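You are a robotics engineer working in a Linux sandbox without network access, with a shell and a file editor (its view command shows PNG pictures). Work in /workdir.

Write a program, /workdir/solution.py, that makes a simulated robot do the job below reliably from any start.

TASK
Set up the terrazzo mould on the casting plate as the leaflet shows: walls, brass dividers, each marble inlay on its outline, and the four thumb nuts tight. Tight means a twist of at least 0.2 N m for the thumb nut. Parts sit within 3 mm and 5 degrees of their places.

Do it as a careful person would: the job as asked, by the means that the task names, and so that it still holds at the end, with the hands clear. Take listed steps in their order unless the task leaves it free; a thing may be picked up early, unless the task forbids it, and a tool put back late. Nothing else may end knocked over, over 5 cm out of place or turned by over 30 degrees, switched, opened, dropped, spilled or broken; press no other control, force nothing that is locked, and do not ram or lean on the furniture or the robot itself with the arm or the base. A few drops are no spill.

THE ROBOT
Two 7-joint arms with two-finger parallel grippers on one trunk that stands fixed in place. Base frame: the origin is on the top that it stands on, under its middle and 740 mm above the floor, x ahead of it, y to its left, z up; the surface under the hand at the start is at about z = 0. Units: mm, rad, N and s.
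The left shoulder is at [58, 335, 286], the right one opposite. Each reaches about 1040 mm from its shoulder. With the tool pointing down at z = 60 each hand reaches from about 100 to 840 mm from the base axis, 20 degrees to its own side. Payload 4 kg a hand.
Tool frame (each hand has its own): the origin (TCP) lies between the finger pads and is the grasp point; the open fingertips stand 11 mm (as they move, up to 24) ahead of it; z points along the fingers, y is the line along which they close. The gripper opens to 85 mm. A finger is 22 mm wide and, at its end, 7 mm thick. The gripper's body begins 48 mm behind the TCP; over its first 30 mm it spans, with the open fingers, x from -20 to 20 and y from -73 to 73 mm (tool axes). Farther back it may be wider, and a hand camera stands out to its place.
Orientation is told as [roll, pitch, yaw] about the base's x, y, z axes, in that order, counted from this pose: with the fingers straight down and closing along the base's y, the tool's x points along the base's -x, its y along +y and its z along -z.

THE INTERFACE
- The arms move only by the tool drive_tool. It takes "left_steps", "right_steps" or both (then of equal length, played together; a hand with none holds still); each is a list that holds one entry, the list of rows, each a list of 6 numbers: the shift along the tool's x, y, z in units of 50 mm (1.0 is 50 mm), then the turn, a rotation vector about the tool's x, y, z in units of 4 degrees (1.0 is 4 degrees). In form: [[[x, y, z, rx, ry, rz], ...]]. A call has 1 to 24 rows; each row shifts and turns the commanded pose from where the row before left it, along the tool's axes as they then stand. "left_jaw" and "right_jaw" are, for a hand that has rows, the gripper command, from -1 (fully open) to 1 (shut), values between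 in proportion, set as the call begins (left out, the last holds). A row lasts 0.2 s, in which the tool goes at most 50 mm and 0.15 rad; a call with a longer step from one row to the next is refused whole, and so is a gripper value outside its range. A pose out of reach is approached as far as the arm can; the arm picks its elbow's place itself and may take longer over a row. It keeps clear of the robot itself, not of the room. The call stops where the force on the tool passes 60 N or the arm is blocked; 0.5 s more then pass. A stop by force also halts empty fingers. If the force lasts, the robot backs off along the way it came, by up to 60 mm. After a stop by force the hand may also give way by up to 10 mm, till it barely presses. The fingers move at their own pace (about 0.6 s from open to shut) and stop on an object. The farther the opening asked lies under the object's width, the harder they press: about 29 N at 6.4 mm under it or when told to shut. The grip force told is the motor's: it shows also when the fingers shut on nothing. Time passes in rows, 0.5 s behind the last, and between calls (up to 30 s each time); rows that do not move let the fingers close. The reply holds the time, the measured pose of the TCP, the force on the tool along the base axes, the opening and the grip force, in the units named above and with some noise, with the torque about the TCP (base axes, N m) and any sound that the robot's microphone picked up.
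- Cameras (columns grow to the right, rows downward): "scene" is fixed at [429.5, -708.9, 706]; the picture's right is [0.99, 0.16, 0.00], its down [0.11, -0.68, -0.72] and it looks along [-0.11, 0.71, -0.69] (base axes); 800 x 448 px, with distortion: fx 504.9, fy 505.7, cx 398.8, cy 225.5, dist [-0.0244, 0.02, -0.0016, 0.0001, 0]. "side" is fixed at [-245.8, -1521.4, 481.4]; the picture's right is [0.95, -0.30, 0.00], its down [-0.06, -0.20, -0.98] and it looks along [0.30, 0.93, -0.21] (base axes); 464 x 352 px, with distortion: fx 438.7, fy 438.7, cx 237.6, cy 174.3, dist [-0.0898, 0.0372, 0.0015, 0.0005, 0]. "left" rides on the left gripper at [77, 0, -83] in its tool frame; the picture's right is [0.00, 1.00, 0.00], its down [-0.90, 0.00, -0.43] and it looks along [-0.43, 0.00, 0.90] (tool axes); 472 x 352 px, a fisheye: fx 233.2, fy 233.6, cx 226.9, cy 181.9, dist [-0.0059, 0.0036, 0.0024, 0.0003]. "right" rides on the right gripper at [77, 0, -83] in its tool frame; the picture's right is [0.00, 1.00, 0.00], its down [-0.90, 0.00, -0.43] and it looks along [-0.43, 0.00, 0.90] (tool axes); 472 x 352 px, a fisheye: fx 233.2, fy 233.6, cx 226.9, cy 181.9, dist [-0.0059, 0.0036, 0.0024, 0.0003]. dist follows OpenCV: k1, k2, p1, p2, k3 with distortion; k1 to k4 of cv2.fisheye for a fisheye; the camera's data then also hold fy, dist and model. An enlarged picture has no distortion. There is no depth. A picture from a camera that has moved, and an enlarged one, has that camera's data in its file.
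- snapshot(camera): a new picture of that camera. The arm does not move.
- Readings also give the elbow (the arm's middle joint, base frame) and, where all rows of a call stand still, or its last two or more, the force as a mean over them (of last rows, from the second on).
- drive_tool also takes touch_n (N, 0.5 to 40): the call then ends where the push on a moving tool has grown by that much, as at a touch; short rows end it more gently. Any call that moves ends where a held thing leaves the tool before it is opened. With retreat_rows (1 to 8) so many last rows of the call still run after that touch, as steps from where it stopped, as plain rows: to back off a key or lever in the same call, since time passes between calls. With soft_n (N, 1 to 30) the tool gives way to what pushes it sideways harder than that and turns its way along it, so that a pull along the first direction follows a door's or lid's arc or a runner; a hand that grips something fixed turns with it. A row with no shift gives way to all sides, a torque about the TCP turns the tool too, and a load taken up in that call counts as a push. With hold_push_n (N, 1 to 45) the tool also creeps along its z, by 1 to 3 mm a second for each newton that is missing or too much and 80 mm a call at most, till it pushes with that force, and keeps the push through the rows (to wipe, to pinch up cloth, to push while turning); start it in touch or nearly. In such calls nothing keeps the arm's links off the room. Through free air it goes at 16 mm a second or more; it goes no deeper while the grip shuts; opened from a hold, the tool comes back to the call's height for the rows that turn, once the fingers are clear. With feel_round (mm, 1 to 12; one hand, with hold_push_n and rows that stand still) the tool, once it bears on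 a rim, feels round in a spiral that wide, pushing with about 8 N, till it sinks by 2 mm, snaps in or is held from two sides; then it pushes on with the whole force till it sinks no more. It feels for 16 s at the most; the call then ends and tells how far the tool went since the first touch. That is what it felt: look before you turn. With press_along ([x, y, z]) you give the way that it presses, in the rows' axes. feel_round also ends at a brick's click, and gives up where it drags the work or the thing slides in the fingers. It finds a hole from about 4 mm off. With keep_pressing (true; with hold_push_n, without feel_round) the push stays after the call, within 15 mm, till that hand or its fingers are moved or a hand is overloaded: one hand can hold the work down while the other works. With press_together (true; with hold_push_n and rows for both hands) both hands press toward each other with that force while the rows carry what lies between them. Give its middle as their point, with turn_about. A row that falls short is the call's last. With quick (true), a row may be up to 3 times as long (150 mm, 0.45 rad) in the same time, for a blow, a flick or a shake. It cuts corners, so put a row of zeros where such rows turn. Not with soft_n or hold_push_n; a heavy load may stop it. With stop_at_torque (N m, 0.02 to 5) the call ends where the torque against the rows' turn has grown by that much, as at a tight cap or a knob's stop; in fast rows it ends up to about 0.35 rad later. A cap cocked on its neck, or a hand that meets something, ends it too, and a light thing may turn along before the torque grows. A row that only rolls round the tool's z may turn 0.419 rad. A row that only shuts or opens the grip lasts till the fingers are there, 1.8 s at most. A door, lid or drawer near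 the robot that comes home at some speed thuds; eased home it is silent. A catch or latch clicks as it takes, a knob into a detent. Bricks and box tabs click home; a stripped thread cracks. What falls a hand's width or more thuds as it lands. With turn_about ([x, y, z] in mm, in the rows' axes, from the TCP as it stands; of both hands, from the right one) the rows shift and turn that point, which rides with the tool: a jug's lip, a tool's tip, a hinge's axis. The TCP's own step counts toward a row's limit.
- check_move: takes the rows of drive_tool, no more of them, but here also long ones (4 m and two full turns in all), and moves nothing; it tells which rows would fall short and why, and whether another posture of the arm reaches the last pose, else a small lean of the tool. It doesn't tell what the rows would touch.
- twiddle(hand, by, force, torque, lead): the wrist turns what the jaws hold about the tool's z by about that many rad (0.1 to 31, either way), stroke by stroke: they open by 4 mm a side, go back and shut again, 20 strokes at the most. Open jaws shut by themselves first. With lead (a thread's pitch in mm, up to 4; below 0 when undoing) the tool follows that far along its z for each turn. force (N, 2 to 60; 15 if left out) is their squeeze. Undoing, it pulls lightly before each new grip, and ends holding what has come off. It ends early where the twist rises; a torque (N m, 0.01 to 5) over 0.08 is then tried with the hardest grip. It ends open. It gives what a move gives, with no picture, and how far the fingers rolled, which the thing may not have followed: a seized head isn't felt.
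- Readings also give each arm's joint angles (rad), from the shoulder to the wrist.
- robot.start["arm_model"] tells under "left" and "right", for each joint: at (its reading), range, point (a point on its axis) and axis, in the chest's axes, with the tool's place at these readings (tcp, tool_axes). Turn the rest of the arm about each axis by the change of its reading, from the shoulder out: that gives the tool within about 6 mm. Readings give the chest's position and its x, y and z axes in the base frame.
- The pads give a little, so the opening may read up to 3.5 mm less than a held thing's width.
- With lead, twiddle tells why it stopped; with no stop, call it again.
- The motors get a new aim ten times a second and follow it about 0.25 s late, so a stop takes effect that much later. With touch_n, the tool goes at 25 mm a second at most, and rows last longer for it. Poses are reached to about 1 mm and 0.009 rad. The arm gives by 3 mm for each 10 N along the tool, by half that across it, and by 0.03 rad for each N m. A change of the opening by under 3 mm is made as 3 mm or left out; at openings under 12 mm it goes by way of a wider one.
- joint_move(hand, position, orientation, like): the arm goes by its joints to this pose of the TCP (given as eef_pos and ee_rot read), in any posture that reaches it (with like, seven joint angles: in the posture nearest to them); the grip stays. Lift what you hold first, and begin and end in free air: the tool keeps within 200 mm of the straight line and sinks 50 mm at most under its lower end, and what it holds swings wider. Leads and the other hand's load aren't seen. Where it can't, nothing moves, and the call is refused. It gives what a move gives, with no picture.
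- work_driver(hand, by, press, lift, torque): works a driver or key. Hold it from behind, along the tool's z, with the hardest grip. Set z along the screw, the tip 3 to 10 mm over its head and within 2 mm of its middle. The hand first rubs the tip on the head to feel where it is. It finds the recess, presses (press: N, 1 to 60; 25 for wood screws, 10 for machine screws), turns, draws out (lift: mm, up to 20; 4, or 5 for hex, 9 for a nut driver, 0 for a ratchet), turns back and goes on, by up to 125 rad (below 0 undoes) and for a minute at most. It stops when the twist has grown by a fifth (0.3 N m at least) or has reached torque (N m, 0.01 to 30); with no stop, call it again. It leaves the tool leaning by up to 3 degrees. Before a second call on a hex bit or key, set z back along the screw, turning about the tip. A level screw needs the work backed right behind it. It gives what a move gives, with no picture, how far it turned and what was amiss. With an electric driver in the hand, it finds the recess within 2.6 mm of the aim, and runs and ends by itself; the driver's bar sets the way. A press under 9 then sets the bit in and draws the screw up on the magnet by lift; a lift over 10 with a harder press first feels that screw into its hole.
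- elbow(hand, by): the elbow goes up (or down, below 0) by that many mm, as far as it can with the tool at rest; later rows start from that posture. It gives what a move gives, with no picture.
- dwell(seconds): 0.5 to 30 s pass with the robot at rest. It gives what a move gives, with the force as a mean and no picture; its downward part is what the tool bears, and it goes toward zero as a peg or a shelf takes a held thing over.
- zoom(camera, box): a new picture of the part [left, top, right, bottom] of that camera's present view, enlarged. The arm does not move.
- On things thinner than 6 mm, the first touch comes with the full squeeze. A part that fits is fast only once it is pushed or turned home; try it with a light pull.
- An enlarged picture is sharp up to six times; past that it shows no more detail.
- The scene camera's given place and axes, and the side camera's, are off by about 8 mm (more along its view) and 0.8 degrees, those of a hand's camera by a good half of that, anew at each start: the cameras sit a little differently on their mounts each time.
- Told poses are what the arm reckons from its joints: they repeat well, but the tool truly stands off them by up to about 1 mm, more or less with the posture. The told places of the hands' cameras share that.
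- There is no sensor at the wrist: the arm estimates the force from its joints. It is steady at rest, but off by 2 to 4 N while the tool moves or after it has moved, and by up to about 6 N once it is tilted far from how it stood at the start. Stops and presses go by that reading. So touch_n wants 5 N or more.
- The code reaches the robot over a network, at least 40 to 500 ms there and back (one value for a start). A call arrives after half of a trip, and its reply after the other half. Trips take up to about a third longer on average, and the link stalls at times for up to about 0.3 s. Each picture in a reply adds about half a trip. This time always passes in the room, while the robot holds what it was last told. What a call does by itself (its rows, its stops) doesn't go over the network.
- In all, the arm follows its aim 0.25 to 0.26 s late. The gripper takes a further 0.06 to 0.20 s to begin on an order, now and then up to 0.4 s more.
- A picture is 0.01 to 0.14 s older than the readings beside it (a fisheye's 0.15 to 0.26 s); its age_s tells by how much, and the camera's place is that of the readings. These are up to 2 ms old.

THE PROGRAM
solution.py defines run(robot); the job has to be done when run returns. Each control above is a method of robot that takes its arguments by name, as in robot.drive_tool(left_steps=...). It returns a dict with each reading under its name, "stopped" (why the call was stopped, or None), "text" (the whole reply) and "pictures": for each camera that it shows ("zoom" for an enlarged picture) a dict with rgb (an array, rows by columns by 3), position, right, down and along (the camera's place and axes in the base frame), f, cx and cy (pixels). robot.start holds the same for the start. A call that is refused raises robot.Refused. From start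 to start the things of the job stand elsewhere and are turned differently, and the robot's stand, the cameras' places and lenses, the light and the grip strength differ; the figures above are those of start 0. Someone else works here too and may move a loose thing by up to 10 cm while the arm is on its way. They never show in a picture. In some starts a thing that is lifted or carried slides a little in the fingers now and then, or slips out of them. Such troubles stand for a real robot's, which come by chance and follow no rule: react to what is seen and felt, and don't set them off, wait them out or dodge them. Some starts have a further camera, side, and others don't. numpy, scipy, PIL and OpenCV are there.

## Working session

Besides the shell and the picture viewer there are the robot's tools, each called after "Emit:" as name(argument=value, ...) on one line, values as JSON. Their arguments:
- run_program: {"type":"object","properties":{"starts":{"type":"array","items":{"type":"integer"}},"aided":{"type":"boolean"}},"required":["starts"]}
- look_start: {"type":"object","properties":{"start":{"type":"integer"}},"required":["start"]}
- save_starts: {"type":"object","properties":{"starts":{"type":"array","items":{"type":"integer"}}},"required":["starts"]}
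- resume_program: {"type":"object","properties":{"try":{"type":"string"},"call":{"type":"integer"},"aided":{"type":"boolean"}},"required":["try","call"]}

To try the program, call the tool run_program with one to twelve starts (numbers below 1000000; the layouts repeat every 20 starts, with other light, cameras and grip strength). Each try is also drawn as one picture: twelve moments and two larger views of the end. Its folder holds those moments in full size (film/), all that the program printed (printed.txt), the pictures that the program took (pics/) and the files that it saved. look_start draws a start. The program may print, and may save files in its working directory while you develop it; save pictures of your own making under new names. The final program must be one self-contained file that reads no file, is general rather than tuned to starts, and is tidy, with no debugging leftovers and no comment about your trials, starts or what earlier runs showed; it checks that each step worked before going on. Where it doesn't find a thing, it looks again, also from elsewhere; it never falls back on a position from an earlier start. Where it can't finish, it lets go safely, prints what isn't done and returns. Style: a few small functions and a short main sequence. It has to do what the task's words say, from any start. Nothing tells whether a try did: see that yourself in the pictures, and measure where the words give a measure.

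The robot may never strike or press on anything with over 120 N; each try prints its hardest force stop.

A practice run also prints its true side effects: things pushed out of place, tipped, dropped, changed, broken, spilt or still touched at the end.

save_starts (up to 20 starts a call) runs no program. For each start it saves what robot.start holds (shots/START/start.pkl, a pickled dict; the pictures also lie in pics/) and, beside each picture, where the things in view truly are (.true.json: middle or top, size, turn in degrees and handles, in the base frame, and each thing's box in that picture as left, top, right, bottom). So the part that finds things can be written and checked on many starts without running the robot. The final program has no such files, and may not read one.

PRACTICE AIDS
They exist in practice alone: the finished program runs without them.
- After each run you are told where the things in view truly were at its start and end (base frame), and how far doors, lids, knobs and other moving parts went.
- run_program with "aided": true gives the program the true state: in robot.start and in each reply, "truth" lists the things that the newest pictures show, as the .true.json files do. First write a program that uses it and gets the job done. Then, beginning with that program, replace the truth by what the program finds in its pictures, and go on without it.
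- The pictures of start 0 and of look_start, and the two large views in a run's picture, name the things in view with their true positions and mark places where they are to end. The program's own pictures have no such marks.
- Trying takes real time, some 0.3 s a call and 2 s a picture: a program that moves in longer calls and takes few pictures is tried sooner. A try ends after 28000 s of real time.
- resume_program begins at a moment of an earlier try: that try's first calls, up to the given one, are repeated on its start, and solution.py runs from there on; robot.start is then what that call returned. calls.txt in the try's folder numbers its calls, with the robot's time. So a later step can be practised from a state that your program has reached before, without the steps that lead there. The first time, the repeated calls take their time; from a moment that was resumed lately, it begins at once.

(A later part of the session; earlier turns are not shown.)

```bash
cd /workdir; cat src/8_job.py
```

```text
# ---------------------------------------------------------------- taking a part

TOUCH = 7.0                      # N; the least push that the arm tells from its own noise
PLAIN = 0.6                      # the least score of a small part that hasn't turned in the fingers
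FAINT = 0.32                     # the least score of a part that is partly hidden by the fingers or the mould


def surroundings(kind, pose, margin):
    return apply(pose, grid(*np.outer(kind.half + (margin, margin, 0), (-1, 1))) + (0, 0, kind.half[2]))


def tried_enough(plan, setbacks):
    """Whether this very grasp has failed, or three others with the wrist in the same place."""
    steps = [between(old.grasp @ frame(z=-WRIST), plan.grasp @ frame(z=-WRIST)) for old in setbacks if old.arm is plan.arm]
    return sum(3 if norm(step[3:]) < 0.1 and norm(step[:3]) < 3 else norm(step[:3]) < 30 for step in steps) >= 3


def choose(bench, things, target):
    """The best plan to take one of the things that an arm has a clear way to, and that way."""
    plans = [plans_for(bench.arms, thing, target, bench.solids(but=thing)) for thing in things]
    for plan in heapq.merge(*plans, key=lambda plan: plan.cost):
        if not tried_enough(plan, bench.setbacks):
            bench.make_way(plan.arm)
            route = plan.arm.route(plan.hover, bench.solids())
            if route and plan.arm.reaches(route + [plan.grasp]):
                return plan, route
            bench.setbacks.append(plan)
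    bench.setbacks.clear()
    bench.doubt(things[0])
    raise Trouble(f"the fingers can't get at the {things[0].kind.name}", drag_clear(bench, things[0], target))


def drag_clear(bench, thing, target):
    """Presses the shut fingertips on the thing and draws it to where it has more room; gives it as it should then lie."""
    with contextlib.suppress(Trouble):
        arm, press, shift = best_drag(bench.arms, thing, target, bench.solids())
        bench.make_way(arm)
        arm.open_to(0)
        arm.travel(raised(press, 30), bench.solids() + thing.solids)
        arm.settle(raised(press, 8))
        if arm.line(raised(press, -10), step=1.5, touch_n=TOUCH):
            thing = Thing(thing.kind, frame(*shift) @ thing.pose)
            arm.line(frame(*shift) @ arm.pose, step=2 + norm(shift) / 50, hold_push_n=TOUCH + 1)
        arm.line(raised(arm.pose, 40), step=6)
    return thing


@contextlib.contextmanager
def trying(bench, plan):
    """Notes the plan as a setback if it fails."""
    try:
        yield
    except Trouble:
        bench.setbacks.append(plan)
        raise


def approach(bench, things, target):
    """Brings a hand over one of the things, has a close look at it and gives the plan to take it."""
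    things, looked = [thing for thing in things if thing.kind.righted or bench.on_plate(thing)] or things, None
    for _ in range(3):
        plan, route = choose(bench, things, target)
        arm, thing = plan.arm, plan.thing
        if looked is arm and norm(between(arm.pose, plan.hover) / [20, 20, 20, 0.3, 0.3, 0.6]) < 1:
            break
        with trying(bench, plan):
            arm.open_to(max(plan.opening, 50))
            arm.follow(route)
            arm.move(plan.hover)
        bench.review([arm.view_of(surroundings(thing.kind, thing.pose, 22))])
        if thing not in bench.loose:
            raise Trouble(f"the {thing.kind.name} isn't where it was", thing)
        things, looked = [thing], arm
    return plan


def last_look(bench, plan, shut):
    """Corrects the plan by what the hand sees from close by, before or after the fingers shut."""
    kind, solids = plan.thing.kind, bench.solids(but=plan.thing)
    views = [plan.arm.view_of(surroundings(kind, plan.pose, 8))]
    slack = [1.5, 1.5, 0, 0, 0, 0.015] if shut else [2.5, 2.5, 0, 0, 0, 0.01 + 0.7 / kind.half[0]]
    seen = fit(views, kind.gripped, plan.pose, slack, solids)
    least = FAINT if shut else SURE if kind.small else max(FAINT, score_elsewhere(views, seen, solids) - 0.12)
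    if seen.score < least:
        bench.doubt(plan.thing)
        raise Trouble(f"the {kind.name} isn't where it was", plan.thing)
    plan.pose = plan.thing.pose = seen.pose


def reach_for(plan):
    """Lowers the open fingers round the thing; round a thin one, till they touch what it lies on."""
    arm, kind = plan.arm, plan.thing.kind
    arm.line(plan.grasp, step=3, touch_n=1.6 * TOUCH)
    if norm(between(arm.pose, plan.grasp)[:3]) > 3:
        raise Trouble(f"the fingers don't get round the {kind.name}")
    if kind.height < 6:
        arm.line(raised(plan.grasp, -5), step=0.5, touch_n=0.75 * TOUCH)
    else:
        arm.settle(plan.grasp)


def close_on(bench, plan):
    arm, kind = plan.arm, plan.thing.kind
    arm.open_to(0)
    try:
        if not max(1, width_of(kind) - 5) < arm.gap < width_of(kind) + 2:
            bench.doubt(plan.thing)
            raise Trouble(f"the fingers missed the {kind.name}", plan.thing)
        centred = arm.pose @ inverse(plan.grip)
        plan.pose = centred @ motion(between(centred, plan.pose) * [1, 0, 1, 0, 1, 0]) @ squaring(kind, plan.grip)
        last_look(bench, plan, shut=True)
    except Trouble:
        arm.open_to(plan.opening)
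        raise
    bench.loose.remove(plan.thing)
    arm.load = Thing(kind, inverse(arm.pose) @ plan.pose)


def pick(bench, plan):
    arm, kind = plan.arm, plan.thing.kind
    tips = apply(plan.grip, [0, 0, tip_reach(plan.opening)])[2]
    back = frame(*plan.way * (38 - tips) / plan.way[2])
    with trying(bench, plan):
        arm.open_to(plan.opening)
        arm.move(back @ plan.grasp)
        last_look(bench, plan, shut=False)
        arm.settle(back @ plan.grasp)
        reach_for(plan)
        close_on(bench, plan)
        arm.move(back @ arm.pose, step=8)


# ---------------------------------------------------------------- setting a part down

def let_go(arm, gap):
    arm.load = None
    arm.open_to(max(gap, arm.gap))
    start = arm.pose
    arm.drive([raised(start, height) for height in (3, 6, 10, 15, 20, 30, 45, 55, 55)])


def hand_over(bench, giver):
    """Passes a long part that lay flat to the other hand, which takes it by its faces."""
    taker, load = giver.mate, righted(giver.load)
    options = [(giver.route(give, bench.solids(), 150), take) for give, take in meetings(giver, load)[:6]]
    route, take = next((option for option in options if option[0] and giver.reaches(option[0])), (None, None))
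    giver.follow(route)
    giver.settle(route[-1])
    taker.open_to(width_of(load.kind) + 24)
    taker.travel(take @ frame(z=-70), bench.solids(), 150)
    giver.open_to(0)
    taker.move(take, step=8)
    taker.settle(take)
    taker.open_to(0)
    taker.load, giver.load = Thing(load.kind, inverse(taker.pose) @ giver.pose @ load.pose), None
    giver.open_to(giver.gap + 20)
    giver.move(giver.pose @ frame(z=-70), step=15)
    bench.park(giver)


def stand_up(bench, arm):
    """Readies a fallen load to be set down upright, if its grip allows; gives the arm that then holds it."""
    kind = arm.load.kind
    if kind.righted and not kind.small:
        hand_over(bench, arm)
        return arm.mate
    if kind.righted and rights(kind, inverse(arm.load.pose) @ frame(z=-0.8)):
        arm.load = righted(arm.load)
    return arm


def set_down(bench, arm, target):
    """Stands the load on a free spot, from which it can be taken to the target."""
    kind, spot = arm.load.kind, free_spot(arm, target, bench.solids())
    end = arm.holding(spot)
    arm.travel(raised(end, 40), bench.solids())
    arm.move(raised(end, 20))
    arm.line(raised(end, -8), step=2, touch_n=TOUCH)
    bench.loose.append(Thing(kind, spot))
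    let_go(arm, release_gap(kind) + 10)


# ---------------------------------------------------------------- setting a part in the mould

STUD_PUSH = {SIDE_WALL: 12.0, NUT: TOUCH}    # N; the push that takes a part with holes down the studs


def held_as_seen(arm, views, solids, pushed):
    """The load as the views have it. It may have slid down or swung between the pads, the more so once pushed."""
    kind, pose = arm.load.kind, arm.held.pose
    pivot = frame(*(inverse(arm.load.pose) @ frame(z=tip_reach(arm.gap) - 6))[:3, 3] * [1, 0, 1])
    model, swing, thing = kind.gripped.moved(inverse(pivot)), 0.13 * (abs(pivot[0, 3]) > 10), None
    ways = [(0, [0], [0.05, 1, 0.5, 0, 0, 0.012]), (0.1, [0, -5, -10, 5], [0.05, 1, 3, 0, swing, 0.012])]
    for margin, rises, slack in ways if kind.small else ways + [(0.08 if pushed else 0.2, [0, -5], [3, 1.5, 3, 0, 0.13, 0.015])]:
        seen = best(fit(views, model, raised(pose @ pivot, rise), slack, solids) for rise in rises)
        if thing is None or seen.score > thing.score + margin:
            thing = Thing(kind, seen.pose @ inverse(pivot), seen.score)
    return thing


def sight(bench, arm, target, pushed=False):
    """Notes how the load lies in the hand; gives the pose of its target as the same picture has it."""
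    kind = arm.load.kind
    round_target = apply(target, grid([-45, 45], [-45, 45], [0]))
    views = [arm.view_of(np.vstack([apply(arm.held.pose, kind.top * [1.25, 1, 1]), round_target]))]
    thing = held_as_seen(arm, views, bench.solids(), pushed)
    if thing.score < (PLAIN if kind.small and len(bench.setbacks) < 2 else FAINT):
        raise Trouble(f"the {kind.name} isn't seen upright in the hand")
    arm.load.pose = inverse(arm.pose) @ thing.pose
    return bench.sight_place(views, target, thing.solids)


def entry_height(kind):
    """How far over its place a thing first meets the mould."""
    return {SIDE_WALL: STUD, NUT: STUD - SIDE_WALL.height}.get(kind, SIDE_WALL.height)


def height_over(arm, target):
    """How far the higher end of the load is over its place, given that the lower end can't be under it."""
    ends = apply(inverse(target) @ arm.held.pose, np.outer((-1, 1), [arm.load.kind.half[0], 0, 0]))[:, 2]
    return min(ends.max(), ends.sum())


def is_home(arm, target):
    """Whether the load rests in its place, or a nut on its thread."""
    kind = arm.load.kind
    return height_over(arm, target) <= (entry_height(kind) - 3 if kind is NUT else 2 + kind.half[0] / 100)


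def lower(arm, target):
    """Lowers the load till it bears; one that catches on a stud is felt onto it."""
    kind, entry = arm.load.kind, entry_height(arm.load.kind)
    arm.settle(arm.holding(raised(target, entry + 4)))
    blocked = arm.line(arm.holding(raised(target, entry - 9)), step=1.5, touch_n=TOUCH)
    if not blocked and kind is not NUT:
        arm.settle(arm.holding(raised(target, entry - 9)))
        arm.line(arm.holding(raised(target, -5)), step=2, touch_n=TOUCH)
    if kind in STUD_PUSH and not is_home(arm, target):
        arm.drive([arm.pose] * 2, hold_push_n=STUD_PUSH[kind], feel_round=3)


def set_in(bench, arm, target):
    """Aims the load by sight and lowers it into its place, a little to one side or the other if it doesn't go in."""
    kind, entry = arm.load.kind, entry_height(arm.load.kind)
    arm.travel(arm.holding(raised(target, entry + 21)), bench.solids())
    for nudge in ((0, 0), (-1, 0), (0, 0), (-0.5, -1), (-0.5, 1), (1, 0)):
        arm.move(arm.holding(raised(target, entry + 21)), step=10)
        seen = sight(bench, arm, target)
        arm.move(arm.holding(raised(seen, entry + 4)))
        seen = sight(bench, arm, target) @ frame(*nudge)
        lower(arm, seen)
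        if not is_home(arm, seen):
            sight(bench, arm, target, pushed=True)
        if is_home(arm, seen):
            return
        arm.move(arm.holding(raised(seen, height_over(arm, seen))), step=2)    # levelled first, or it may bind
        arm.move(arm.holding(raised(seen, entry + 8)), step=4)
    raise Trouble(f"the {kind.name} doesn't go in")


def tighten(arm):
    """Runs the nut down its stud till it takes twice the twist that counts as tight."""
    nut, arm.load = arm.held, None
    for _ in range(6):
        stopped = arm.call("twiddle", hand=arm.name, by=31, force=15, torque=0.4, lead=1.25)["stopped"]
        if "torque" in (stopped or ""):
            return
    raise Trouble("the thumb nut doesn't get tight", nut)


def inspect(bench, arm, kind, target):
    """Enters the part as placed if the hand that set it sees it in its place."""
    views = [arm.view_of(surroundings(kind, target, 35))]
    place = bench.sight_place(views, target, Thing(kind, target).solids)
    if seen_off(views, Thing(kind, place), bench.solids(), FAINT) > (2.0 if kind in INLAYS else 2.8):
        raise Trouble(f"the {kind.name} isn't seen in its place", Thing(kind, target))
    bench.placed.append(Thing(kind, target))
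    bench.setbacks.clear()


# ---------------------------------------------------------------- the job

def bring(bench, kind, target):
    """Takes a part of the kind to the target, or to a spot from which that is easier; or first finds one."""
    things = [thing for thing in bench.loose if thing.kind.part is kind]
    if not things:
        return look_for(bench, kind)
    plan = approach(bench, things, target)
    pick(bench, plan)
    arm, end = stand_up(bench, plan.arm), plan.target
    if arm is not plan.arm:
        _, end = best_target(arm, kind, inverse(arm.load.pose), target, bench.solids())
    if end is None or arm.load.kind is not kind:
        return set_down(bench, arm, target)
    with trying(bench, plan):
        set_in(bench, arm, end)
    if kind is NUT:
        tighten(arm)
    let_go(arm, release_gap(kind))
    inspect(bench, arm, kind, end)


def free_hands(bench):
    """Raises the hands off the bench and sets down what they hold."""
    for arm in bench.arms:
        if arm.pose[2, 3] < 110:
            arm.line(raised(arm.pose, 115 - arm.pose[2, 3]), step=6)
        if arm.load:
            bench.park(arm.mate)
            set_down(bench, arm, bench.plate @ bench.vacant(PLACES)[0][1])


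def recover(bench, trouble):
    """Frees the hands, then looks for the part that is lost, or at the place where the hand met trouble."""
    busy = max(bench.arms, key=lambda arm: norm(between(arm.pose, arm.rest)[:3]))
    point, bench.lost = busy.pose[:3, 3], trouble.lost or bench.lost
    free_hands(bench)
    if trouble.lost:
        look_for(bench, trouble.lost.kind.part)
    else:
        look_closer(bench, point, 290 if len(bench.setbacks) % 3 == 2 else 170)


def build(bench, places):
    """Fills the places in their order, whatever goes wrong on the way, till a look from three sides finds all filled."""
    trouble = None
    for _ in range(20 + 3 * len(bench.vacant(places))):
        try:
            if trouble:
                recover(bench, trouble)
            trouble = None
            for kind, place in bench.vacant(places)[:1]:
                bring(bench, kind, bench.plate @ place)
            if not bench.vacant(places):
                look_closer(bench, bench.plate[:3, 3], 170)
            if not bench.vacant(places):
                return
        except Trouble as caught:
            trouble = caught
        if bench.vain_searches > 2:
            break
    raise trouble or Trouble("the parts don't get into their places")


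def withdraw(bench):
    with contextlib.suppress(Trouble):
        free_hands(bench)
    for arm in bench.arms:
        with contextlib.suppress(Trouble):
            bench.park(arm)


def run(robot):
    bench = Bench(robot)
    try:
        look_round(bench)
        for places in itertools.accumulate(STEPS):
            build(bench, places)
    except Trouble as trouble:
        left = ", ".join(kind.name for kind, _ in bench.vacant(PLACES))
        print(f"Not done, as {trouble}. Still to be set: {left}.")
    withdraw(bench)
```

```bash
cd /workdir; cat src/7_bench.py; ls runs | tail -20
```

```text
# ---------------------------------------------------------------- keeping track of the bench

class Bench:
    """The arms, and what is known of the things round them."""

    def __init__(self, robot):
        readings = dict(robot.start)
        self.arms = left, right = [Arm(robot, name, readings) for name in ("left", "right")]
        left.mate, right.mate = right, left
        self.plate = None
        self.furniture, self.loose, self.placed = [], [], []
        self.doubted = []        # things seen from afar that a close look didn't bear out
        self.setbacks = []       # plans that didn't work for the part now in turn
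        self.lost = None         # the part that went missing last, as it lay before
        self.vain_searches = 0

    @property
    def things(self):
        return self.furniture + self.loose + self.placed

    def solids(self, but=None):
        return [TABLE, *TRUNK, *(arm.column for arm in self.arms), *solids_of(thing for thing in self.things if thing is not but)]

    def missing(self, kind):
        return kind.count - sum(thing.kind.part is kind for thing in self.loose + self.placed)

    def vacant(self, places):
        return [(kind, place) for kind, place in places
                if not any(thing.kind is kind and norm(between(self.plate @ place, thing.pose)[:3]) < 5 for thing in self.placed)]

    def on_plate(self, thing):
        return clearance(apply(thing.pose, thing.kind.skin) * [1, 1, 0], Thing(PLATE, self.plate).solids) < 0.5

    def park(self, arm):
        try:
            if norm(between(arm.pose, arm.rest)[:3]) > 15:
                arm.travel(arm.rest, self.solids(), lowest=150 if self.furniture else HIGH)
        finally:
            if arm.wound and arm.pose[2, 3] > HIGH - 30:
                arm.unwind()

    def make_way(self, arm):
        self.park(arm.mate)
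        if arm.wound:
            self.park(arm)

    def visit(self, arm, pose):
        self.make_way(arm)
        arm.travel(pose, self.solids(), lowest=0 if self.furniture else HIGH)

    def belief(self, thing):
        """A found thing's score, less what speaks against it. A fallen wall's top is told by how it pointed before."""
        doubts = sum(old.kind is thing.kind and norm(between(old.pose, thing.pose)[:3]) < 8 for old in self.doubted)
        if thing.kind.righted in WALLS and self.lost and self.lost.kind.part is thing.kind.part:
            doubts += thing.lengthwise @ self.lost.lengthwise < 0
        return thing.score - 0.1 * doubts

    def enter(self, found):
        """Notes the likeliest of the things found, as far as such parts are missing. A nut isn't placed by its looks."""
        for thing in sorted(found, key=self.belief, reverse=True):
            wanted = self.belief(thing) > SURE and self.missing(thing.kind.part) > 0
            if wanted and room_along(thing, solids_of(self.loose + self.placed)) > 4:
                homes = [self.plate @ place @ spin for kind, place in self.vacant(PLACES)
                         if kind is thing.kind is not NUT for spin in kind.turns]
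                homes = [Thing(thing.kind, home) for home in homes if sits_at(thing, home)]
                self.placed += homes[:1]
                self.loose += [] if homes else [thing]

    def find_level(self, views, part, any_way):
        """The ways in which the part may stand, or with any_way also lie, on the bench, the rack or the plate."""
        stands = [(kind, floor) for kind in [part] + lies_of(part) for floor in (0, PLATE_TOP)] if any_way else [(part, 0)]
        stands += [(part, RACK.height)] * (part in DIVIDERS)
        return [thing for kind, floor in stands for thing in find(views, kind, floor, self.solids())]

    def doubt(self, thing):
        self.loose.remove(thing)
        self.doubted.append(thing)

    def review(self, views):
        """Corrects the loose things that these views show, and forgets those that are gone."""
        for thing in list(self.loose):
            solids = self.solids(but=thing)
            if share_in_view(views, thing, solids) > 0.5:
                kind = thing.kind
                ways = [frame()] if kind.righted in WALLS else spins_of(kind, PI)
                along = 1 if self.on_plate(thing) and not kind.small else 8      # the mould's edges may pass for its ends
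                slack = [along, 8, 0, 0, 0, 8 / kind.half[0]]
                fits = [examine(views, kind, thing.pose @ way, slack, solids, 0.65) for way in ways]
                seen = best(fits) if best(fits).score > SURE else fits[0]       # a poor fit doesn't turn it round
                if seen.score < SURE * 0.8:
                    self.doubt(thing)
                else:
                    thing.pose = seen.pose
                    thing.kind = lie_of_wall(views, thing, solids) if kind.righted in WALLS else kind

    def mould(self):
        """The plate with its walls and dividers, as one thing to look for."""
        parts = [Thing(thing.kind, inverse(self.plate) @ thing.pose) for thing in self.placed]
        edges = [moved_edges(part.pose, part.kind.edges) for part in parts if not part.kind.small]
        return Kind("mould", "white", PLATE.outline, 0, 2, 1, np.vstack([PLATE.edges, *edges]), core=solids_of(parts))

    def sight_place(self, views, target, solids):
        """The pose of a place on the plate as these views have it."""
        seen = fit(views, self.mould(), self.plate, [3, 3, 0, 0, 0, 0.012], solids)
        if seen.score < 0.3:
            raise Trouble("the plate isn't seen")
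        return seen.pose @ inverse(self.plate) @ target

    def check(self, views):
        """Strikes off the walls, dividers and inlays that views from several sides don't show in their places."""
        shown = [thing for thing in self.placed if thing.kind is not NUT
                 and sum(share_in_view([view], thing, self.solids(but=thing)) for view in views) > 1.2]
        with contextlib.suppress(Trouble):
            shift = self.sight_place(views, frame(), ())
            for thing in shown:
                if seen_off(views, Thing(thing.kind, shift @ thing.pose), self.solids(but=thing), SURE) > 2.5:
                    self.placed.remove(thing)


def station(arm, x, y, spin):
    return frame(x, arm.side * y, HIGH, arm.side * spin) @ DOWN


def survey(bench, spin):
    views = []
    for arm in bench.arms:
        for x, y in ((380, 480), (340, 240), (400, 0)):
            bench.visit(arm, station(arm, x, y, spin))
            views += arm.wide_views()
    return views


def learn_camera(bench, arm, plate):
    """Calibrates the hand's camera on the plate's outlines; gives the plate's pose."""
    bearing, views = arm.polar(plate @ DOWN)[1], []
    marks = apply(plate, grid([-110, 110], [-50, 50], [0]))
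    stops = ((2.3, 200, -60), (1.5, 120, -20), (0.8, 200, 20), (-0.8, 200, 20), (-1.5, 120, -20), (-2.3, 200, -60))
    for spin, height, ahead in stops:
        pose = frame(*plate[:2, 3], height, bearing + spin) @ frame(ahead) @ DOWN
        pose = arm.unpolar(np.minimum(arm.polar(pose), [620, *[np.inf] * 5]))
        bench.park(arm.mate)
        arm.travel(pose, bench.solids(), lowest=0 if views else HIGH)
        arm.move(pose)
        views.append(arm.view_of(marks))
    return calibrate(arm.camera, views, plate)


def find_bearings(bench, views):
    """Finds the plate, learns the cameras on it and notes the furniture."""
    guess = find_plate(views)
    poses = [learn_camera(bench, arm, guess) for arm in bench.arms[::-1]]
    bench.plate = poses[0] @ motion(between(*poses) / 2)
    bench.furniture = [Thing(PLATE, bench.plate)]
    bench.furniture += find_furniture(views, bench.plate, bench.solids())


def look_round(bench):
    """Looks the bench over and notes where things stand; from other sides too, as long as one is missing."""
    views = []
    for spin in (PI / 2, 0.4, -0.8):
        with contextlib.suppress(Trouble):
            views += survey(bench, spin)
            if not bench.furniture:
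                find_bearings(bench, views)
            for part in filter(bench.missing, PARTS):
                bench.enter(bench.find_level(views, part, any_way=False))
        if not any(map(bench.missing, PARTS)):
            return
    if not bench.furniture:
        raise Trouble("the casting plate isn't found")


def lookout(bench, point, height, spin):
    """The handiest arm and pose from which to look down on the point, if there is any."""
    stops = [(arm, frame(*point[:2], height + rise, spin + swing) @ frame(-back) @ DOWN, abs(back) + rise + 30 * abs(swing))
             for arm in bench.arms for back, rise, swing in grid((0, 50, -50, 100), (0, 70), (0, 0.6, -0.6))]
    stops = [(cost + norm(between(arm.pose, pose)[:3]) / 4, arm, pose) for arm, pose, cost in stops
             if arm.strain(pose) < 2 and clearance(apply(pose, hand_points(85)), bench.solids()) > 20]
    return [stop[1:] for stop in heapq.nsmallest(1, stops, key=lambda stop: stop[0])]


def look_from(bench, arm, pose):
    with contextlib.suppress(Trouble):
        bench.visit(arm, pose)
    arm.open_to(85)
    return arm.wide_views()


def look_closer(bench, point, height):
    """Looks at the point from three sides, which shows the parts near it however they lie."""
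    views = [view for spin in (-2.1, 0, 2.1) for stop in lookout(bench, point, height, spin) for view in look_from(bench, *stop)]
    if views:
        bench.check(views)
        bench.review(views)
        for part in filter(bench.missing, PARTS):
            alike = solids_of(thing for thing in bench.things if thing.kind.colour == part.colour)
            bench.enter(bench.find_level(views, part, any_way=True) + find_leaning(views, part, bench.solids(), alike))


def look_over(bench, arm, spin):
    """Looks for the missing parts on the arm's half of the bench."""
    stops = [station(arm, x, y, spin) for x, y in ((330, 110), (560, 330), (330, 560), (480, 60))]
    views = [view for stop in stops if arm.strain(stop) < np.inf for view in look_from(bench, arm, stop)]
    for part in filter(bench.missing, PARTS):
        bench.enter(bench.find_level(views, part, any_way=True))


def look_for(bench, part):
    """Looks from one place after another, first where it was lost, till a missing part of the kind is found."""
    low, wanted = 140 + part.half[0] / 2, bench.missing(part)
    offsets = {PLATE: (-70, 70), RACK: (0,)}
    points = [apply(thing.pose, [x, 0, 0]) for thing in bench.furniture for x in offsets.get(thing.kind, ())]
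    looks = [(look_over, arm, spin) for spin in (0.3, -1.2, 2.2) for arm in bench.arms]
    looks[2:2] = [(look_closer, point, low) for point in points]
    if bench.lost and bench.lost.kind.part is part:
        looks[:0] = [(look_closer, bench.lost.pose[:3, 3], height) for height in (low, 290)]
    for look, *where in looks:
        look(bench, *where)
        if bench.missing(part) < max(1, wanted):
            return
    bench.doubted.clear()
    bench.vain_searches += 1
    raise Trouble(f"a {part.name} isn't found")
032_start69
032_start70
032_start71
032_start72
032_start77
032_start79
032_start83
034_start70
035_start103
035_start73
035_start74
035_start75
035_start76
035_start78
035_start80
035_start81
035_start84
035_start88
035_start90
035_start99
```

```bash
cd /workdir; cat src/4_finding.py; cat sq.sh; cat ev.sh
```

```text
# ---------------------------------------------------------------- finding things on the bench

HUES = {"green": (138, 25, 0.05), "blue": (-117, 25, 0.04), "red": (16, 13, 0.13),    # angle, spread and least strength
        "orange": (46, 9, 0.42), "brass": (75, 12, 0.38)}
SURE = 0.5                       # the score from which a fit is believed
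CELL = 1.5                       # mm to a pixel of a plan view
BENCH = grid(np.arange(-120, 800, CELL), np.arange(-700, 700, CELL)).reshape(-1, int(1400 / CELL) + 1, 2)


def plan_view(views, picture_of, z, solids=(), backdrop=()):
    """The mean of the views' pictures, laid on the level plane at height z.

    It leaves out what the solids hide and what is seen against the backdrop's solids.
    """
    points = np.dstack([BENCH, np.full(BENCH.shape[:2], z)])
    total, count = np.zeros((2, *BENCH.shape[:2]), np.float32)
    for view in views:
        few, eye = points[1::3, 1::3], view.pose[:3, 3]
        seen = view.sees(few, solids) & view.sees(eye + (few - eye) * eye[2] / (eye[2] - z), backdrop)
        seen = cv2.resize(seen.astype(np.float32), BENCH.shape[1::-1]) > 0.5
        total += seen * view.sample(view.pixels(points), picture_of(view))
        count += seen
    return total / (count + 0.05)


def stencil(shapes, yaw, draw):
    """The shapes, turned by yaw and drawn on the plan view's grid, with a sum of one."""
    reach = int(max(norm(shape).max() for shape in shapes) / CELL) + 8
    canvas = np.zeros((2 * reach + 1, 2 * reach + 1), np.uint8)
    turned = [(shape @ frame(yaw=yaw)[:2, :2].T / CELL + reach)[:, ::-1] for shape in shapes]
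    draw(canvas, [np.round(shape * 16).astype(np.int32) for shape in turned])
    return canvas.astype(np.float32) / canvas.sum()


def filled(canvas, shapes):
    cv2.fillPoly(canvas, shapes, 255, cv2.LINE_AA, 4)


def outlined(canvas, shapes):
    cv2.polylines(canvas, shapes, True, 255, 1, cv2.LINE_AA, 4)


def best_matches(plans, shapes, yaws, draw, apart):
    """The poses at which the shapes stand out most from their surroundings; `plans` maps heights to plan views."""
    window, = ndimage.find_objects((sum(plans.values()) > 0).astype(int)) or [np.s_[:1, :1]]
    cells = BENCH[window]
    top, height, top_yaw = np.zeros((3, *cells.shape[:2]), np.float32)
    for yaw in yaws:
        inside = stencil(shapes, yaw, draw)
        around = (cv2.dilate(inside, np.ones((11, 11))) > 0) & (cv2.dilate(inside, np.ones((3, 3))) == 0)
        kernel = inside - 0.8 * around.astype(np.float32) / around.sum()
        for z, plan in plans.items():
            match = cv2.filter2D(plan[window], -1, kernel, borderType=cv2.BORDER_CONSTANT)
            height[match > top], top_yaw[match > top] = z, yaw
            top = np.maximum(top, match)
    peaks = np.argwhere((top == ndimage.maximum_filter(top, int(apart / CELL))) & (top > 0.25 * top.max()))
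    peaks = sorted(map(tuple, peaks), key=lambda at: -top[at])
    return [frame(*cells[at], height[at], top_yaw[at]) for at in peaks[:40]]


def find_plate(views):
    plan = cv2.GaussianBlur(plan_view(views, lambda view: view.edge_maps()[8], PLATE_TOP), (0, 0), 1.5)
    guesses = best_matches({PLATE_TOP: plan}, PLATE_MARKS, np.radians(np.arange(-180, 0, 3)), outlined, 40)[:3]
    plate = best(fit([view], PLATE, guess, [12, 12, 12, 0, 0, 0.05]) for guess in guesses for view in views)
    if plate.score < SURE:
        raise Trouble("the casting plate isn't seen")
    return frame(*plate.pose[:2, 3], PLATE_TOP, heading(plate.pose))


def calibrate(camera, views, guess):
    """Learns the camera's true mount and colour cast from views of the plate; gives the plate's pose."""
    points, sightings, greys = np.c_[grid([-100, -35, 35, 100], [-45, 0, 45]), np.zeros(12)], [], []
    for view in views:
        plate = fit([view], PLATE, guess, [20, 20, 22, 0.025, 0.025, 0.04])
        spots = apply(plate.pose, points)
        if plate.score > SURE and view.sees(spots).any():
            sightings.append((view, view.pixels(spots)))
            greys.append(np.median(view.sample(view.pixels(spots[view.sees(spots)])[None])[0], 0))
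    if len(sightings) < 4:
        raise Trouble("the plate's outlines aren't seen")

    def misfit(unknowns):
        camera.mount = told @ motion(unknowns[:6])
        spots = apply(guess @ frame(*unknowns[6:8], 0, unknowns[8]), points)
        return np.r_[np.concatenate([(view.pixels(spots) - seen).ravel() for view, seen in sightings]), unknowns[3:6] * 100]

    told = camera.mount
    unknowns = optimize.least_squares(misfit, np.zeros(9), loss="soft_l1", f_scale=2, x_scale="jac").x
    grey = np.median(unit(np.array(greys)), 0)
    camera.mount, camera.balance = told @ motion(unknowns[:6]), grey.mean() / grey
    return guess @ frame(*unknowns[6:8], 0, unknowns[8])


def likeness(rgb, colour):
    """How much white-balanced pixels look like the colour, from 0 to 1."""
    logs = np.log(np.maximum(rgb, 0) + 8)
    u, v, light = logs[..., 0] - logs[..., 1], logs[..., 1] - logs[..., 2], logs.mean(-1)
    strength = np.hypot(u, v)
    if colour in ("white", "black"):
        return ramp(strength, 0.19, 0.1) * (ramp(light, 5.05, 5.3) if colour == "white" else ramp(light, 5.35, 5.15))
    hue, spread, faint = HUES[colour]
    off = np.abs(wrap(np.degrees(np.arctan2(v, u)) - hue, 360))
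    glare = 0.8 * ramp(light, 5.28, 5.4) * (colour == "brass")
    return np.maximum(ramp(off, spread + 8, spread) * ramp(strength, faint, 1.4 * faint + 0.03), glare)


def ramp(values, zero, one):
    return np.clip((values - zero) / (one - zero), 0, 1).astype(np.float32)


def colour_share(views, thing, solids):
    """The share of the thing that shows its colour: of its top or, as that may glare, of its body."""
    kind, shares = thing.kind, []
    for points in (apply(thing.pose, kind.top), apply(thing.pose, kind.top * [1, 1, 0.2])):
        seen = [(view, view.pixels(points[view.sees(points, solids)])) for view in views]
        hits = [likeness(view.sample(pixels[None])[0] * view.camera.balance, kind.colour) for view, pixels in seen if len(pixels)]
        shares.append(np.concatenate([np.zeros(6), *hits]).mean())
    return max(shares)


def share_in_view(views, thing, solids):
    points = apply(thing.pose, thing.kind.top * [1.2, 1, 1])
    return np.any([view.sees(points, solids) for view in views], 0).mean()


def wholeness(views, thing, solids):
    """A factor for the score of a thing that is seen only in part."""
    return min(1, share_in_view(views, thing, solids) / 0.85)


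def examine(views, kind, guess, slack, solids, colourless=0.0):
    """Fits the thing near the guess; a wrong colour scales its score down to `colourless`."""
    thing = fit(views, kind, guess, slack, solids)
    thing.score *= np.clip(colour_share(views, thing, solids) / 0.5, colourless, 1)
    return thing


def seen_off(views, thing, solids, least):
    """How far off its pose the views have a part, 1.7 degrees counting as a mm; infinite if they don't show it."""
    slack = [5, 5, 0, 0, 0, 0.15] if thing.kind.small else [1, 1.5, 0, 0, 0, 0.01]    # the slots hold a long part
    seen = fit(views, thing.kind, thing.pose, slack, solids)
    error = between(thing.pose, seen.pose)
    return max(norm(error[:2]), np.degrees(abs(error[5])) / 1.7) if seen.score > least else np.inf


def lie_of_wall(views, thing, solids):
    """How a fallen wall lies: with its slots up if they show, else with them down."""
    up, down = lies_of(thing.kind.part)
    slots = fit(views, replace(up, edges=slot_lines(up.part)), thing.pose, [1.5, 0.1, 0, 0, 0, 0], solids)
    return up if slots.score > 0.3 else down


def score_elsewhere(views, thing, solids):
    """How well a long part fits at best when it is shifted along its length."""
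    slides = np.outer(np.arange(20, 101, 16), (1, -1)).ravel()
    return best(fit(views, thing.kind, thing.pose @ frame(slide), [8, 1.5, 0, 0, 0, 0.005], solids) for slide in slides).score


def sits_at(thing, pose):
    """Whether a part that was found anew has this pose, as far as its fit can tell."""
    spin = 0.05 if thing.kind.symmetry else PI
    bounds = [1.5, 1.5, 2.5, 0.07, 0.07, spin] if thing.kind.small else [7, 2.5, 2.5, 0.1, 0.025, 0.025]
    return (np.abs(between(pose, thing.pose)) < bounds).all()


def room_round(thing, solids):
    return clearance(apply(thing.pose, np.vstack([thing.kind.top, (0, 0, 2)])), solids)


def can_stand(thing, solids):
    """Whether something bears the thing there, and nothing else takes up its room."""
    borne = thing.pose[2, 3] < 1 or clearance(apply(thing.pose, thing.kind.top * [1, 1, 0]), solids) < 1
    return borne and room_round(thing, solids) > -2.5 and clearance(apply(thing.pose, [0, 0, 5]), solids) > -4


def colour_plan(views, kind, z, solids, backdrop):
    return plan_view(views, lambda view: likeness(view.rgb * view.camera.balance, kind.colour), z, solids, backdrop)


def yaws_of(kind):
    return np.arange(0, PI / max(1, kind.symmetry // 2), min(3 / kind.half[0], 0.2)) if kind.symmetry else [0]


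def spins_of(kind, step):
    """Turns about z, this far apart, that change how the kind looks."""
    return [frame(yaw=spin) for spin in np.arange(0, 2 * PI / (kind.symmetry or 24) - 0.01, step)]


def find(views, kind, floor, solids):
    """The things of the kind that may stand level at this height, clear of the solids."""
    slack = [4 + kind.half[0] / 10, 6 if kind.small else 13, 0, 0, 0, 7 / kind.half[0]]
    plan = colour_plan(views, kind, floor + kind.height - 2, solids, solids if kind.part in INLAYS and not floor else ())
    guesses = best_matches({floor: plan}, [kind.outline], yaws_of(kind), filled, 36)
    guesses = [guess for guess in guesses if can_stand(Thing(kind, guess), solids)][:kind.count + (3 if kind.righted else 7)]
    spins = spins_of(kind, PI / 4 if kind.righted and kind.small else PI)
    found = [examine(views, kind, guess @ spin, slack, solids) for guess in guesses for spin in spins]
    found = [thing for thing in found if room_round(thing, solids) > -0.5]
    return [replace(thing, score=thing.score * wholeness(views, thing, solids)) for thing in found]


def fit_leaning(views, kind, guess, slack, solids):
    """Fits a thing that may lean. The guess and the result are poses of its middle."""
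    middle = frame(z=kind.half[2])
    seen = fit(views, kind.moved(inverse(middle)), guess, slack, solids)
    return Thing(kind, seen.pose, seen.score * wholeness(views, Thing(kind, seen.pose @ inverse(middle)), solids))


def lean_at(views, kind, spots, solids):
    """The best fit near the spots: first by the thing's long edges, then along its length."""
    tilt, length = min(0.42, 20 / kind.half[0]), kind.half[0]
    slack = np.array([5 + length / 10, 7, 8, 0.42, tilt, tilt / 2 + 0.2 * kind.small])
    rolls = (0,) if kind.righted or kind.small else (0, 0.8, -0.8)
    thing = best(fit_leaning(views, kind, spot @ turn(0, roll), slack, solids) for spot in spots for roll in rolls)
    slides = [0] if kind.small or thing.score < 0.3 else np.linspace(-0.9, 0.9, 7) * length
    thing = best(fit_leaning(views, kind.gripped, thing.pose @ frame(slide), slack * [1.2, 0.2, 0.2, 0.2, 0.1, 0.1], solids)
                 for slide in slides)
    thing = fit_leaning(views, kind, thing.pose, slack / 3, solids)
    thing = Thing(kind, thing.pose @ frame(z=-kind.half[2]), thing.score * (0.95 - 0.15 * np.arccos(min(1, thing.pose[2, 2]))))
    return replace(thing, score=thing.score * min(1, colour_share(views, thing, solids) / 0.5))


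def room_along(thing, solids):
    """The clearance of most of the thing's middle line."""
    line = apply(thing.pose, grid(np.linspace(-0.8, 0.8, 9), [0], [1]) * thing.kind.half)
    return np.median([clearance(point, solids) for point in line])


def find_leaning(views, part, solids, backdrop):
    """The ways in which the part may lie on or against the solids; this takes views from several sides."""
    plans = {z: colour_plan(views, part, z + 6 * part.small, solids, backdrop) for z in range(10, 75, 10)}
    shape, yaws = (ngon(16, 13), [0]) if part.small else (oblong(2 * part.half[0], 20), yaws_of(part))
    spots = best_matches(plans, [shape], yaws, filled, 36)[:3]
    found = [lean_at(views, kind, [spot @ spin for spot in spots], solids)
             for kind in [part] + lies_of(part) for spin in spins_of(kind, 0.7 if kind.small else PI) if spots]
    return [thing for thing in found if room_along(thing, solids) > -1]


def find_furniture(views, plate, solids):
    """The leaflet and the room's wall, which stand behind the plate, the rack and the jar."""
    guesses = [plate @ frame(x, y, -PLATE_TOP) for x in (-150, -50, 50, 150) for y in (130, 160, 190, 220)]
    leaflet = best(fit(views, LEAFLET, guess, [55, 17, 0, 0, 0, 0.1]) for guess in guesses)
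    things = [leaflet, fit(views, BACK, plate @ frame(0, 380, -PLATE_TOP), [0, 40, 0, 0, 0, 0.01], leaflet.solids)]
    for kind in (RACK, JAR):
        found = find(views, kind, 0, [*solids, *solids_of(things)])
        things += heapq.nlargest(1, [thing for thing in found if thing.score > 0.25], key=lambda thing: thing.score)
    return things
#!/bin/bash
# sq.sh TAG from_call to_call [grep]
awk -v a="#$2 " -v b="#$3 " 'index($0,a){on=1} on{print} index($0,b){exit}' runs/${1/_/_start}/log.txt | grep -E "${4:-.}" | sed -E "s/\{'stopped.*//; s/-0\.0([], ])/0\1/g; s/\.0([], ])/\1/g; s/, / /g; ${J:-s/ J( -?[0-9.]+){7\}//}; s/^ +//; s/\{'touch_n': 7\} t[0-9]+//; s/STOP in row/STOP/; s/\((left|right) hand\): touch//; s/ +$//" | cut -c1-${W:-110}
#!/bin/bash
# events per try
for d in runs/$1_start${2:-*}; do echo "== ${d#runs/}"; awk '/LOOK_FOR/{on=1} on||!/found/' $d/log.txt | grep -E '^PUT FAILED|DROP|TOPPLE|!!|GAVE|Error|^END|hand_over|VACANT|  found|LOWELBOW|DRAG|DOUBT|set_down' | grep -v -E "!! dropped" | sed -E "s/^ *//; s/, / /g; s/-0\.0/0/g; s/\.[0-9]([] ])/\1/g; s/(found) [a-z ]*\[[0-9 ]* ([0-9]+)\]/\1 \2/; s/ (inlay|divider)//g; s/'//g; s/ next.*//" | cut -c1-${W:-120} | uniq | head -${N:-40} | tr '\n' ';' | sed 's/;DROP/\nDROP/g'; echo; done
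```

```bash
cd /workdir; W=150 ./sq.sh 035_74 415 450; ls runs/035_start74; ls runs/035_start74/film | head -20
```

```text
calls.txt
film
film.png
fits.pkl
log.txt
pics
printed.txt
solution.py
states.pkl
views.pkl
00_0s.png
01_61s.png
02_99s.png
03_202s.png
04_323s.png
05_453s.png
06_695s.png
07_906s.png
08_1118s.png
09_1396s.png
10_1750s.png
11_2186s.png
```

```bash
cd /workdir; grep -n -E "PUT|SEEN_OFF|seen_off|INSPECT" runs/035_start74/log.txt | cut -c1-200 | head -80; sed -n 535,575p runs/035_start74/log.txt | cut -c1-200
```

```text
53:PUT side wall [0.0, -70.0] call 65 real 368
106:PUT side wall [0.0, 70.0] call 99 real 484
158:PUT end wall [121.0, -0.0] call 138 real 577
201:PUT end wall [-121.0, 0.0] call 167 real 627
249:PUT long divider [0.0, -0.0] call 204 real 698
306:PUT short divider [-58.0, -0.0] call 247 real 787
353:PUT short divider [0.0, -0.0] call 279 real 852
400:PUT short divider [58.0, -0.0] call 310 real 910
452:PUT black hexagon inlay [-87.0, 29.0] call 352 real 986
481:PUT black hexagon inlay [-87.0, 29.0] call 375 real 1038
522:PUT black hexagon inlay [87.0, -29.0] call 404 real 1082
555:PUT black hexagon inlay [87.0, -29.0] call 431 real 1141
598:PUT blue round inlay [-29.0, 29.0] call 462 real 1189
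636:PUT blue round inlay [29.0, -29.0] call 488 real 1236
674:PUT red square inlay [29.0, 29.0] call 513 real 1282
720:PUT red square inlay [-29.0, -29.0] call 547 real 1345
761:PUT green round inlay [87.0, 29.0] call 576 real 1390
789:PUT green round inlay [87.0, 29.0] call 598 real 1445
836:PUT green round inlay [-87.0, -29.0] call 633 real 1509
866:PUT green round inlay [-87.0, -29.0] call 657 real 1552
918:PUT thumb nut [139.0, 70.0] call 701 real 1632
959:PUT thumb nut [-139.0, 70.0] call 730 real 1926
1004:PUT thumb nut [139.0, -70.0] call 763 real 2196
1032:PUT thumb nut [139.0, -70.0] call 785 real 2244
1074:PUT thumb nut [-139.0, -70.0] call 815 real 2540
1107:PUT thumb nut [-139.0, -70.0] call 841 real 2590
    fit [415] black hexagon inlay 0.88 [91.3, -443.8, 0.0, -0.0, -0.0, -85.0] d [-0.2, 0.0, 0.0, -0.0, -0.0, 0.7] 
     #416 r 2  t705 [92.4, -452.8, 57.0] F [0.5, -1.4, 0.6] g 41.2 J -1.1 0.6 0.4 2.4 -0.4 0.7 0.4    
    settled [0.1, 0.3, -0.2, -0.2, -0.0, 0.1]
     #417 r 10 {'touch_n': 11.2} t708 [92.7, -453.4, 32.2] F [1.0, 0.4, -0.6] g 41.2 J -1.1 0.7 0.4 2.4 -0.4 0.6 0.4    
     #418 r 2  t709 [92.7, -453.6, 32.3] F [0.8, 0.4, -0.8] g 41.2 J -1.1 0.7 0.4 2.4 -0.4 0.6 0.4    
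     #419 r 2  t710 [91.5, -453.1, 32.2] F [1.4, 0.4, -0.8] g 41.2 J -1.1 0.7 0.4 2.4 -0.4 0.6 0.4    
     #420 r 2  t711 [91.5, -453.2, 32.1] F [1.4, 0.2, -0.6] g 41.2 J -1.1 0.7 0.4 2.4 -0.4 0.6 0.4    
     #421 r 2  t712 [92.4, -453.6, 32.2] F [2.0, 0.2, -1.1] g 41.2 J -1.1 0.7 0.4 2.4 -0.4 0.6 0.4    
    settled [-0.5, 0.2, 0.4, 0.1, 0.1, -0.2]
     #422 r 1 {'right_jaw': 1.0} t714 [92.4, -453.6, 32.2] F [2.0, 0.1, -1.1] g 26.0 J -1.1 0.7 0.4 2.4 -0.4 0.6 0.4    
    fit [423] black hexagon inlay 0.69 [91.5, -443.6, -0.0, -0.2, 0.0, -84.7] d [-0.2, 0.0, -0.0, -0.0, -0.0, 0.4] 
     #424 r 5  t716 [92.3, -453.0, 56.8] F [2.1, -1.4, -1.9] g 26.0 J -1.1 0.6 0.4 2.4 -0.4 0.7 0.4    
  set_down
     #425 r 24  t723 [336.7, -466.1, 100.3] F [1.2, -1.7, -2.5] g 26.0 J -0.2 0.5 0.1 2.0 0.2 0.9 0.4    
     #426 r 24  t728 [277.1, 35.0, 97.8] F [2.5, -0.5, -0.9] g 26.0 J 1.1 0.7 -0.5 2.0 1.0 1.0 0.7    
     #427 r 9  t731 [229.1, 0.2, 71.4] F [1.9, -0.6, 0.9] g 26.0 J 1.2 0.6 -0.5 2.2 1.3 0.9 0.5    
     #428 r 2  t732 [230.1, 0.1, 51.8] F [1.3, -0.4, 1.3] g 26.0 J 1.2 0.7 -0.4 2.2 1.3 0.8 0.4    
     #429 r 15 {'touch_n': 7.0} t735 [230.1, 0.2, 32.3] F [2.2, 1.6, 0.0] g 26.0 J 1.2 0.8 -0.4 2.2 1.4 0.8 0.3   STOP in row 13 (right hand): touch 
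     #430 r 1 {'right_jaw': 0.07} t737 [230.1, 0.2, 32.3] F [2.1, 1.7, -0.2] g 39.5 J 1.2 0.8 -0.4 2.2 1.4 0.8 0.3    
     #431 r 9  t739 [229.4, -0.2, 87.5] F [1.9, -0.5, -0.7] g 39.5 J 1.2 0.6 -0.5 2.2 1.2 0.9 0.5    
PUT black hexagon inlay [87.0, -29.0] call 431 real 1141
  approach
  plan black hexagon inlay right c6.9 off0 d6 p0 r0 o41  [240.0, 0.0, 0.0, 0.0, 0.0, 180.0]
     #433 r 1 {'right_jaw': -0.18} t740 [229.4, -0.3, 87.3] F [1.8, -0.5, -0.8] g 49.5 J 1.2 0.6 -0.5 2.2 1.2 0.9 0.5    
     #434 r 11  t743 [240.5, 0.7, 100.6] F [2.5, 1.0, -0.1] g 49.5 J 0.5 0.6 -0.8 2.0 0.7 0.8 1.4    
     #435 r 2  t744 [240.3, 0.2, 100.9] F [1.8, 0.8, -1.1] g 49.5 J 0.5 0.6 -0.8 2.0 0.7 0.8 1.4    
    fit [436] black hexagon inlay 0.90 [239.1, -0.3, 0.0, 0.0, -0.0, 179.3] d [0.9, 0.3, 0.0, 0.0, -0.0, -0.7] 
  plan black hexagon inlay right c6.7 off0 d6 p0 r0 o41  [239.1, -0.3, 0.0, 0.0, -0.0, 179.3]
  pick
     #438 r 1 {'right_jaw': 0.04} t746 [240.1, 0.3, 100.9] F [1.8, 0.7, -1.1] g 40.8 J 0.5 0.6 -0.8 2.0 0.7 0.8 1.4    
     #439 r 3  t748 [238.7, -0.3, 60.7] F [2.3, -0.3, -0.3] g 40.8 J 0.6 0.7 -0.7 2.1 0.8 0.7 1.3    
    fit [440] black hexagon inlay 0.93 [239.2, -0.3, 0.0, 0.0, -0.0, 179.1] d [-0.0, 0.1, 0.0, 0.0, -0.0, -0.2] 
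    settled [-0.5, -0.0, 0.6, -0.2, 0.0, 0.1]
     #441 r 8 {'touch_n': 11.2} t750 [239.9, -0.7, 41.5] F [3.3, 0.6, -0.4] g 40.8 J 0.6 0.7 -0.7 2.1 0.8 0.6 1.3    
     #442 r 2  t751 [240.0, -0.6, 41.6] F [3.4, 0.8, -0.4] g 40.8 J 0.6 0.7 -0.7 2.1 0.8 0.6 1.3    
     #443 r 2  t752 [239.1, -0.1, 41.4] F [3.4, 0.8, -0.1] g 40.8 J 0.6 0.7 -0.7 2.1 0.8 0.6 1.3    
    settled [-0.1, -0.2, -0.7, -0.1, 0.0, 0.2]
     #444 r 1 {'right_jaw': 1.0} t753 [239.2, -0.2, 41.4] F [3.6, 1.0, 0.0] g 26.0 J 0.6 0.7 -0.7 2.1 0.8 0.6 1.3    
    fit [445] black hexagon inlay 0.82 [239.2, -0.5, 0.0, 0.1, -0.0, 179.6] d [-0.0, 0.2, -0.0, -0.0, -0.0, 0.4] 
     #446 r 4  t755 [238.6, 0.4, 60.3] F [1.8, 0.9, -1.0] g 26.0 J 0.6 0.7 -0.7 2.1 0.8 0.7 1.3    
  set_in
```

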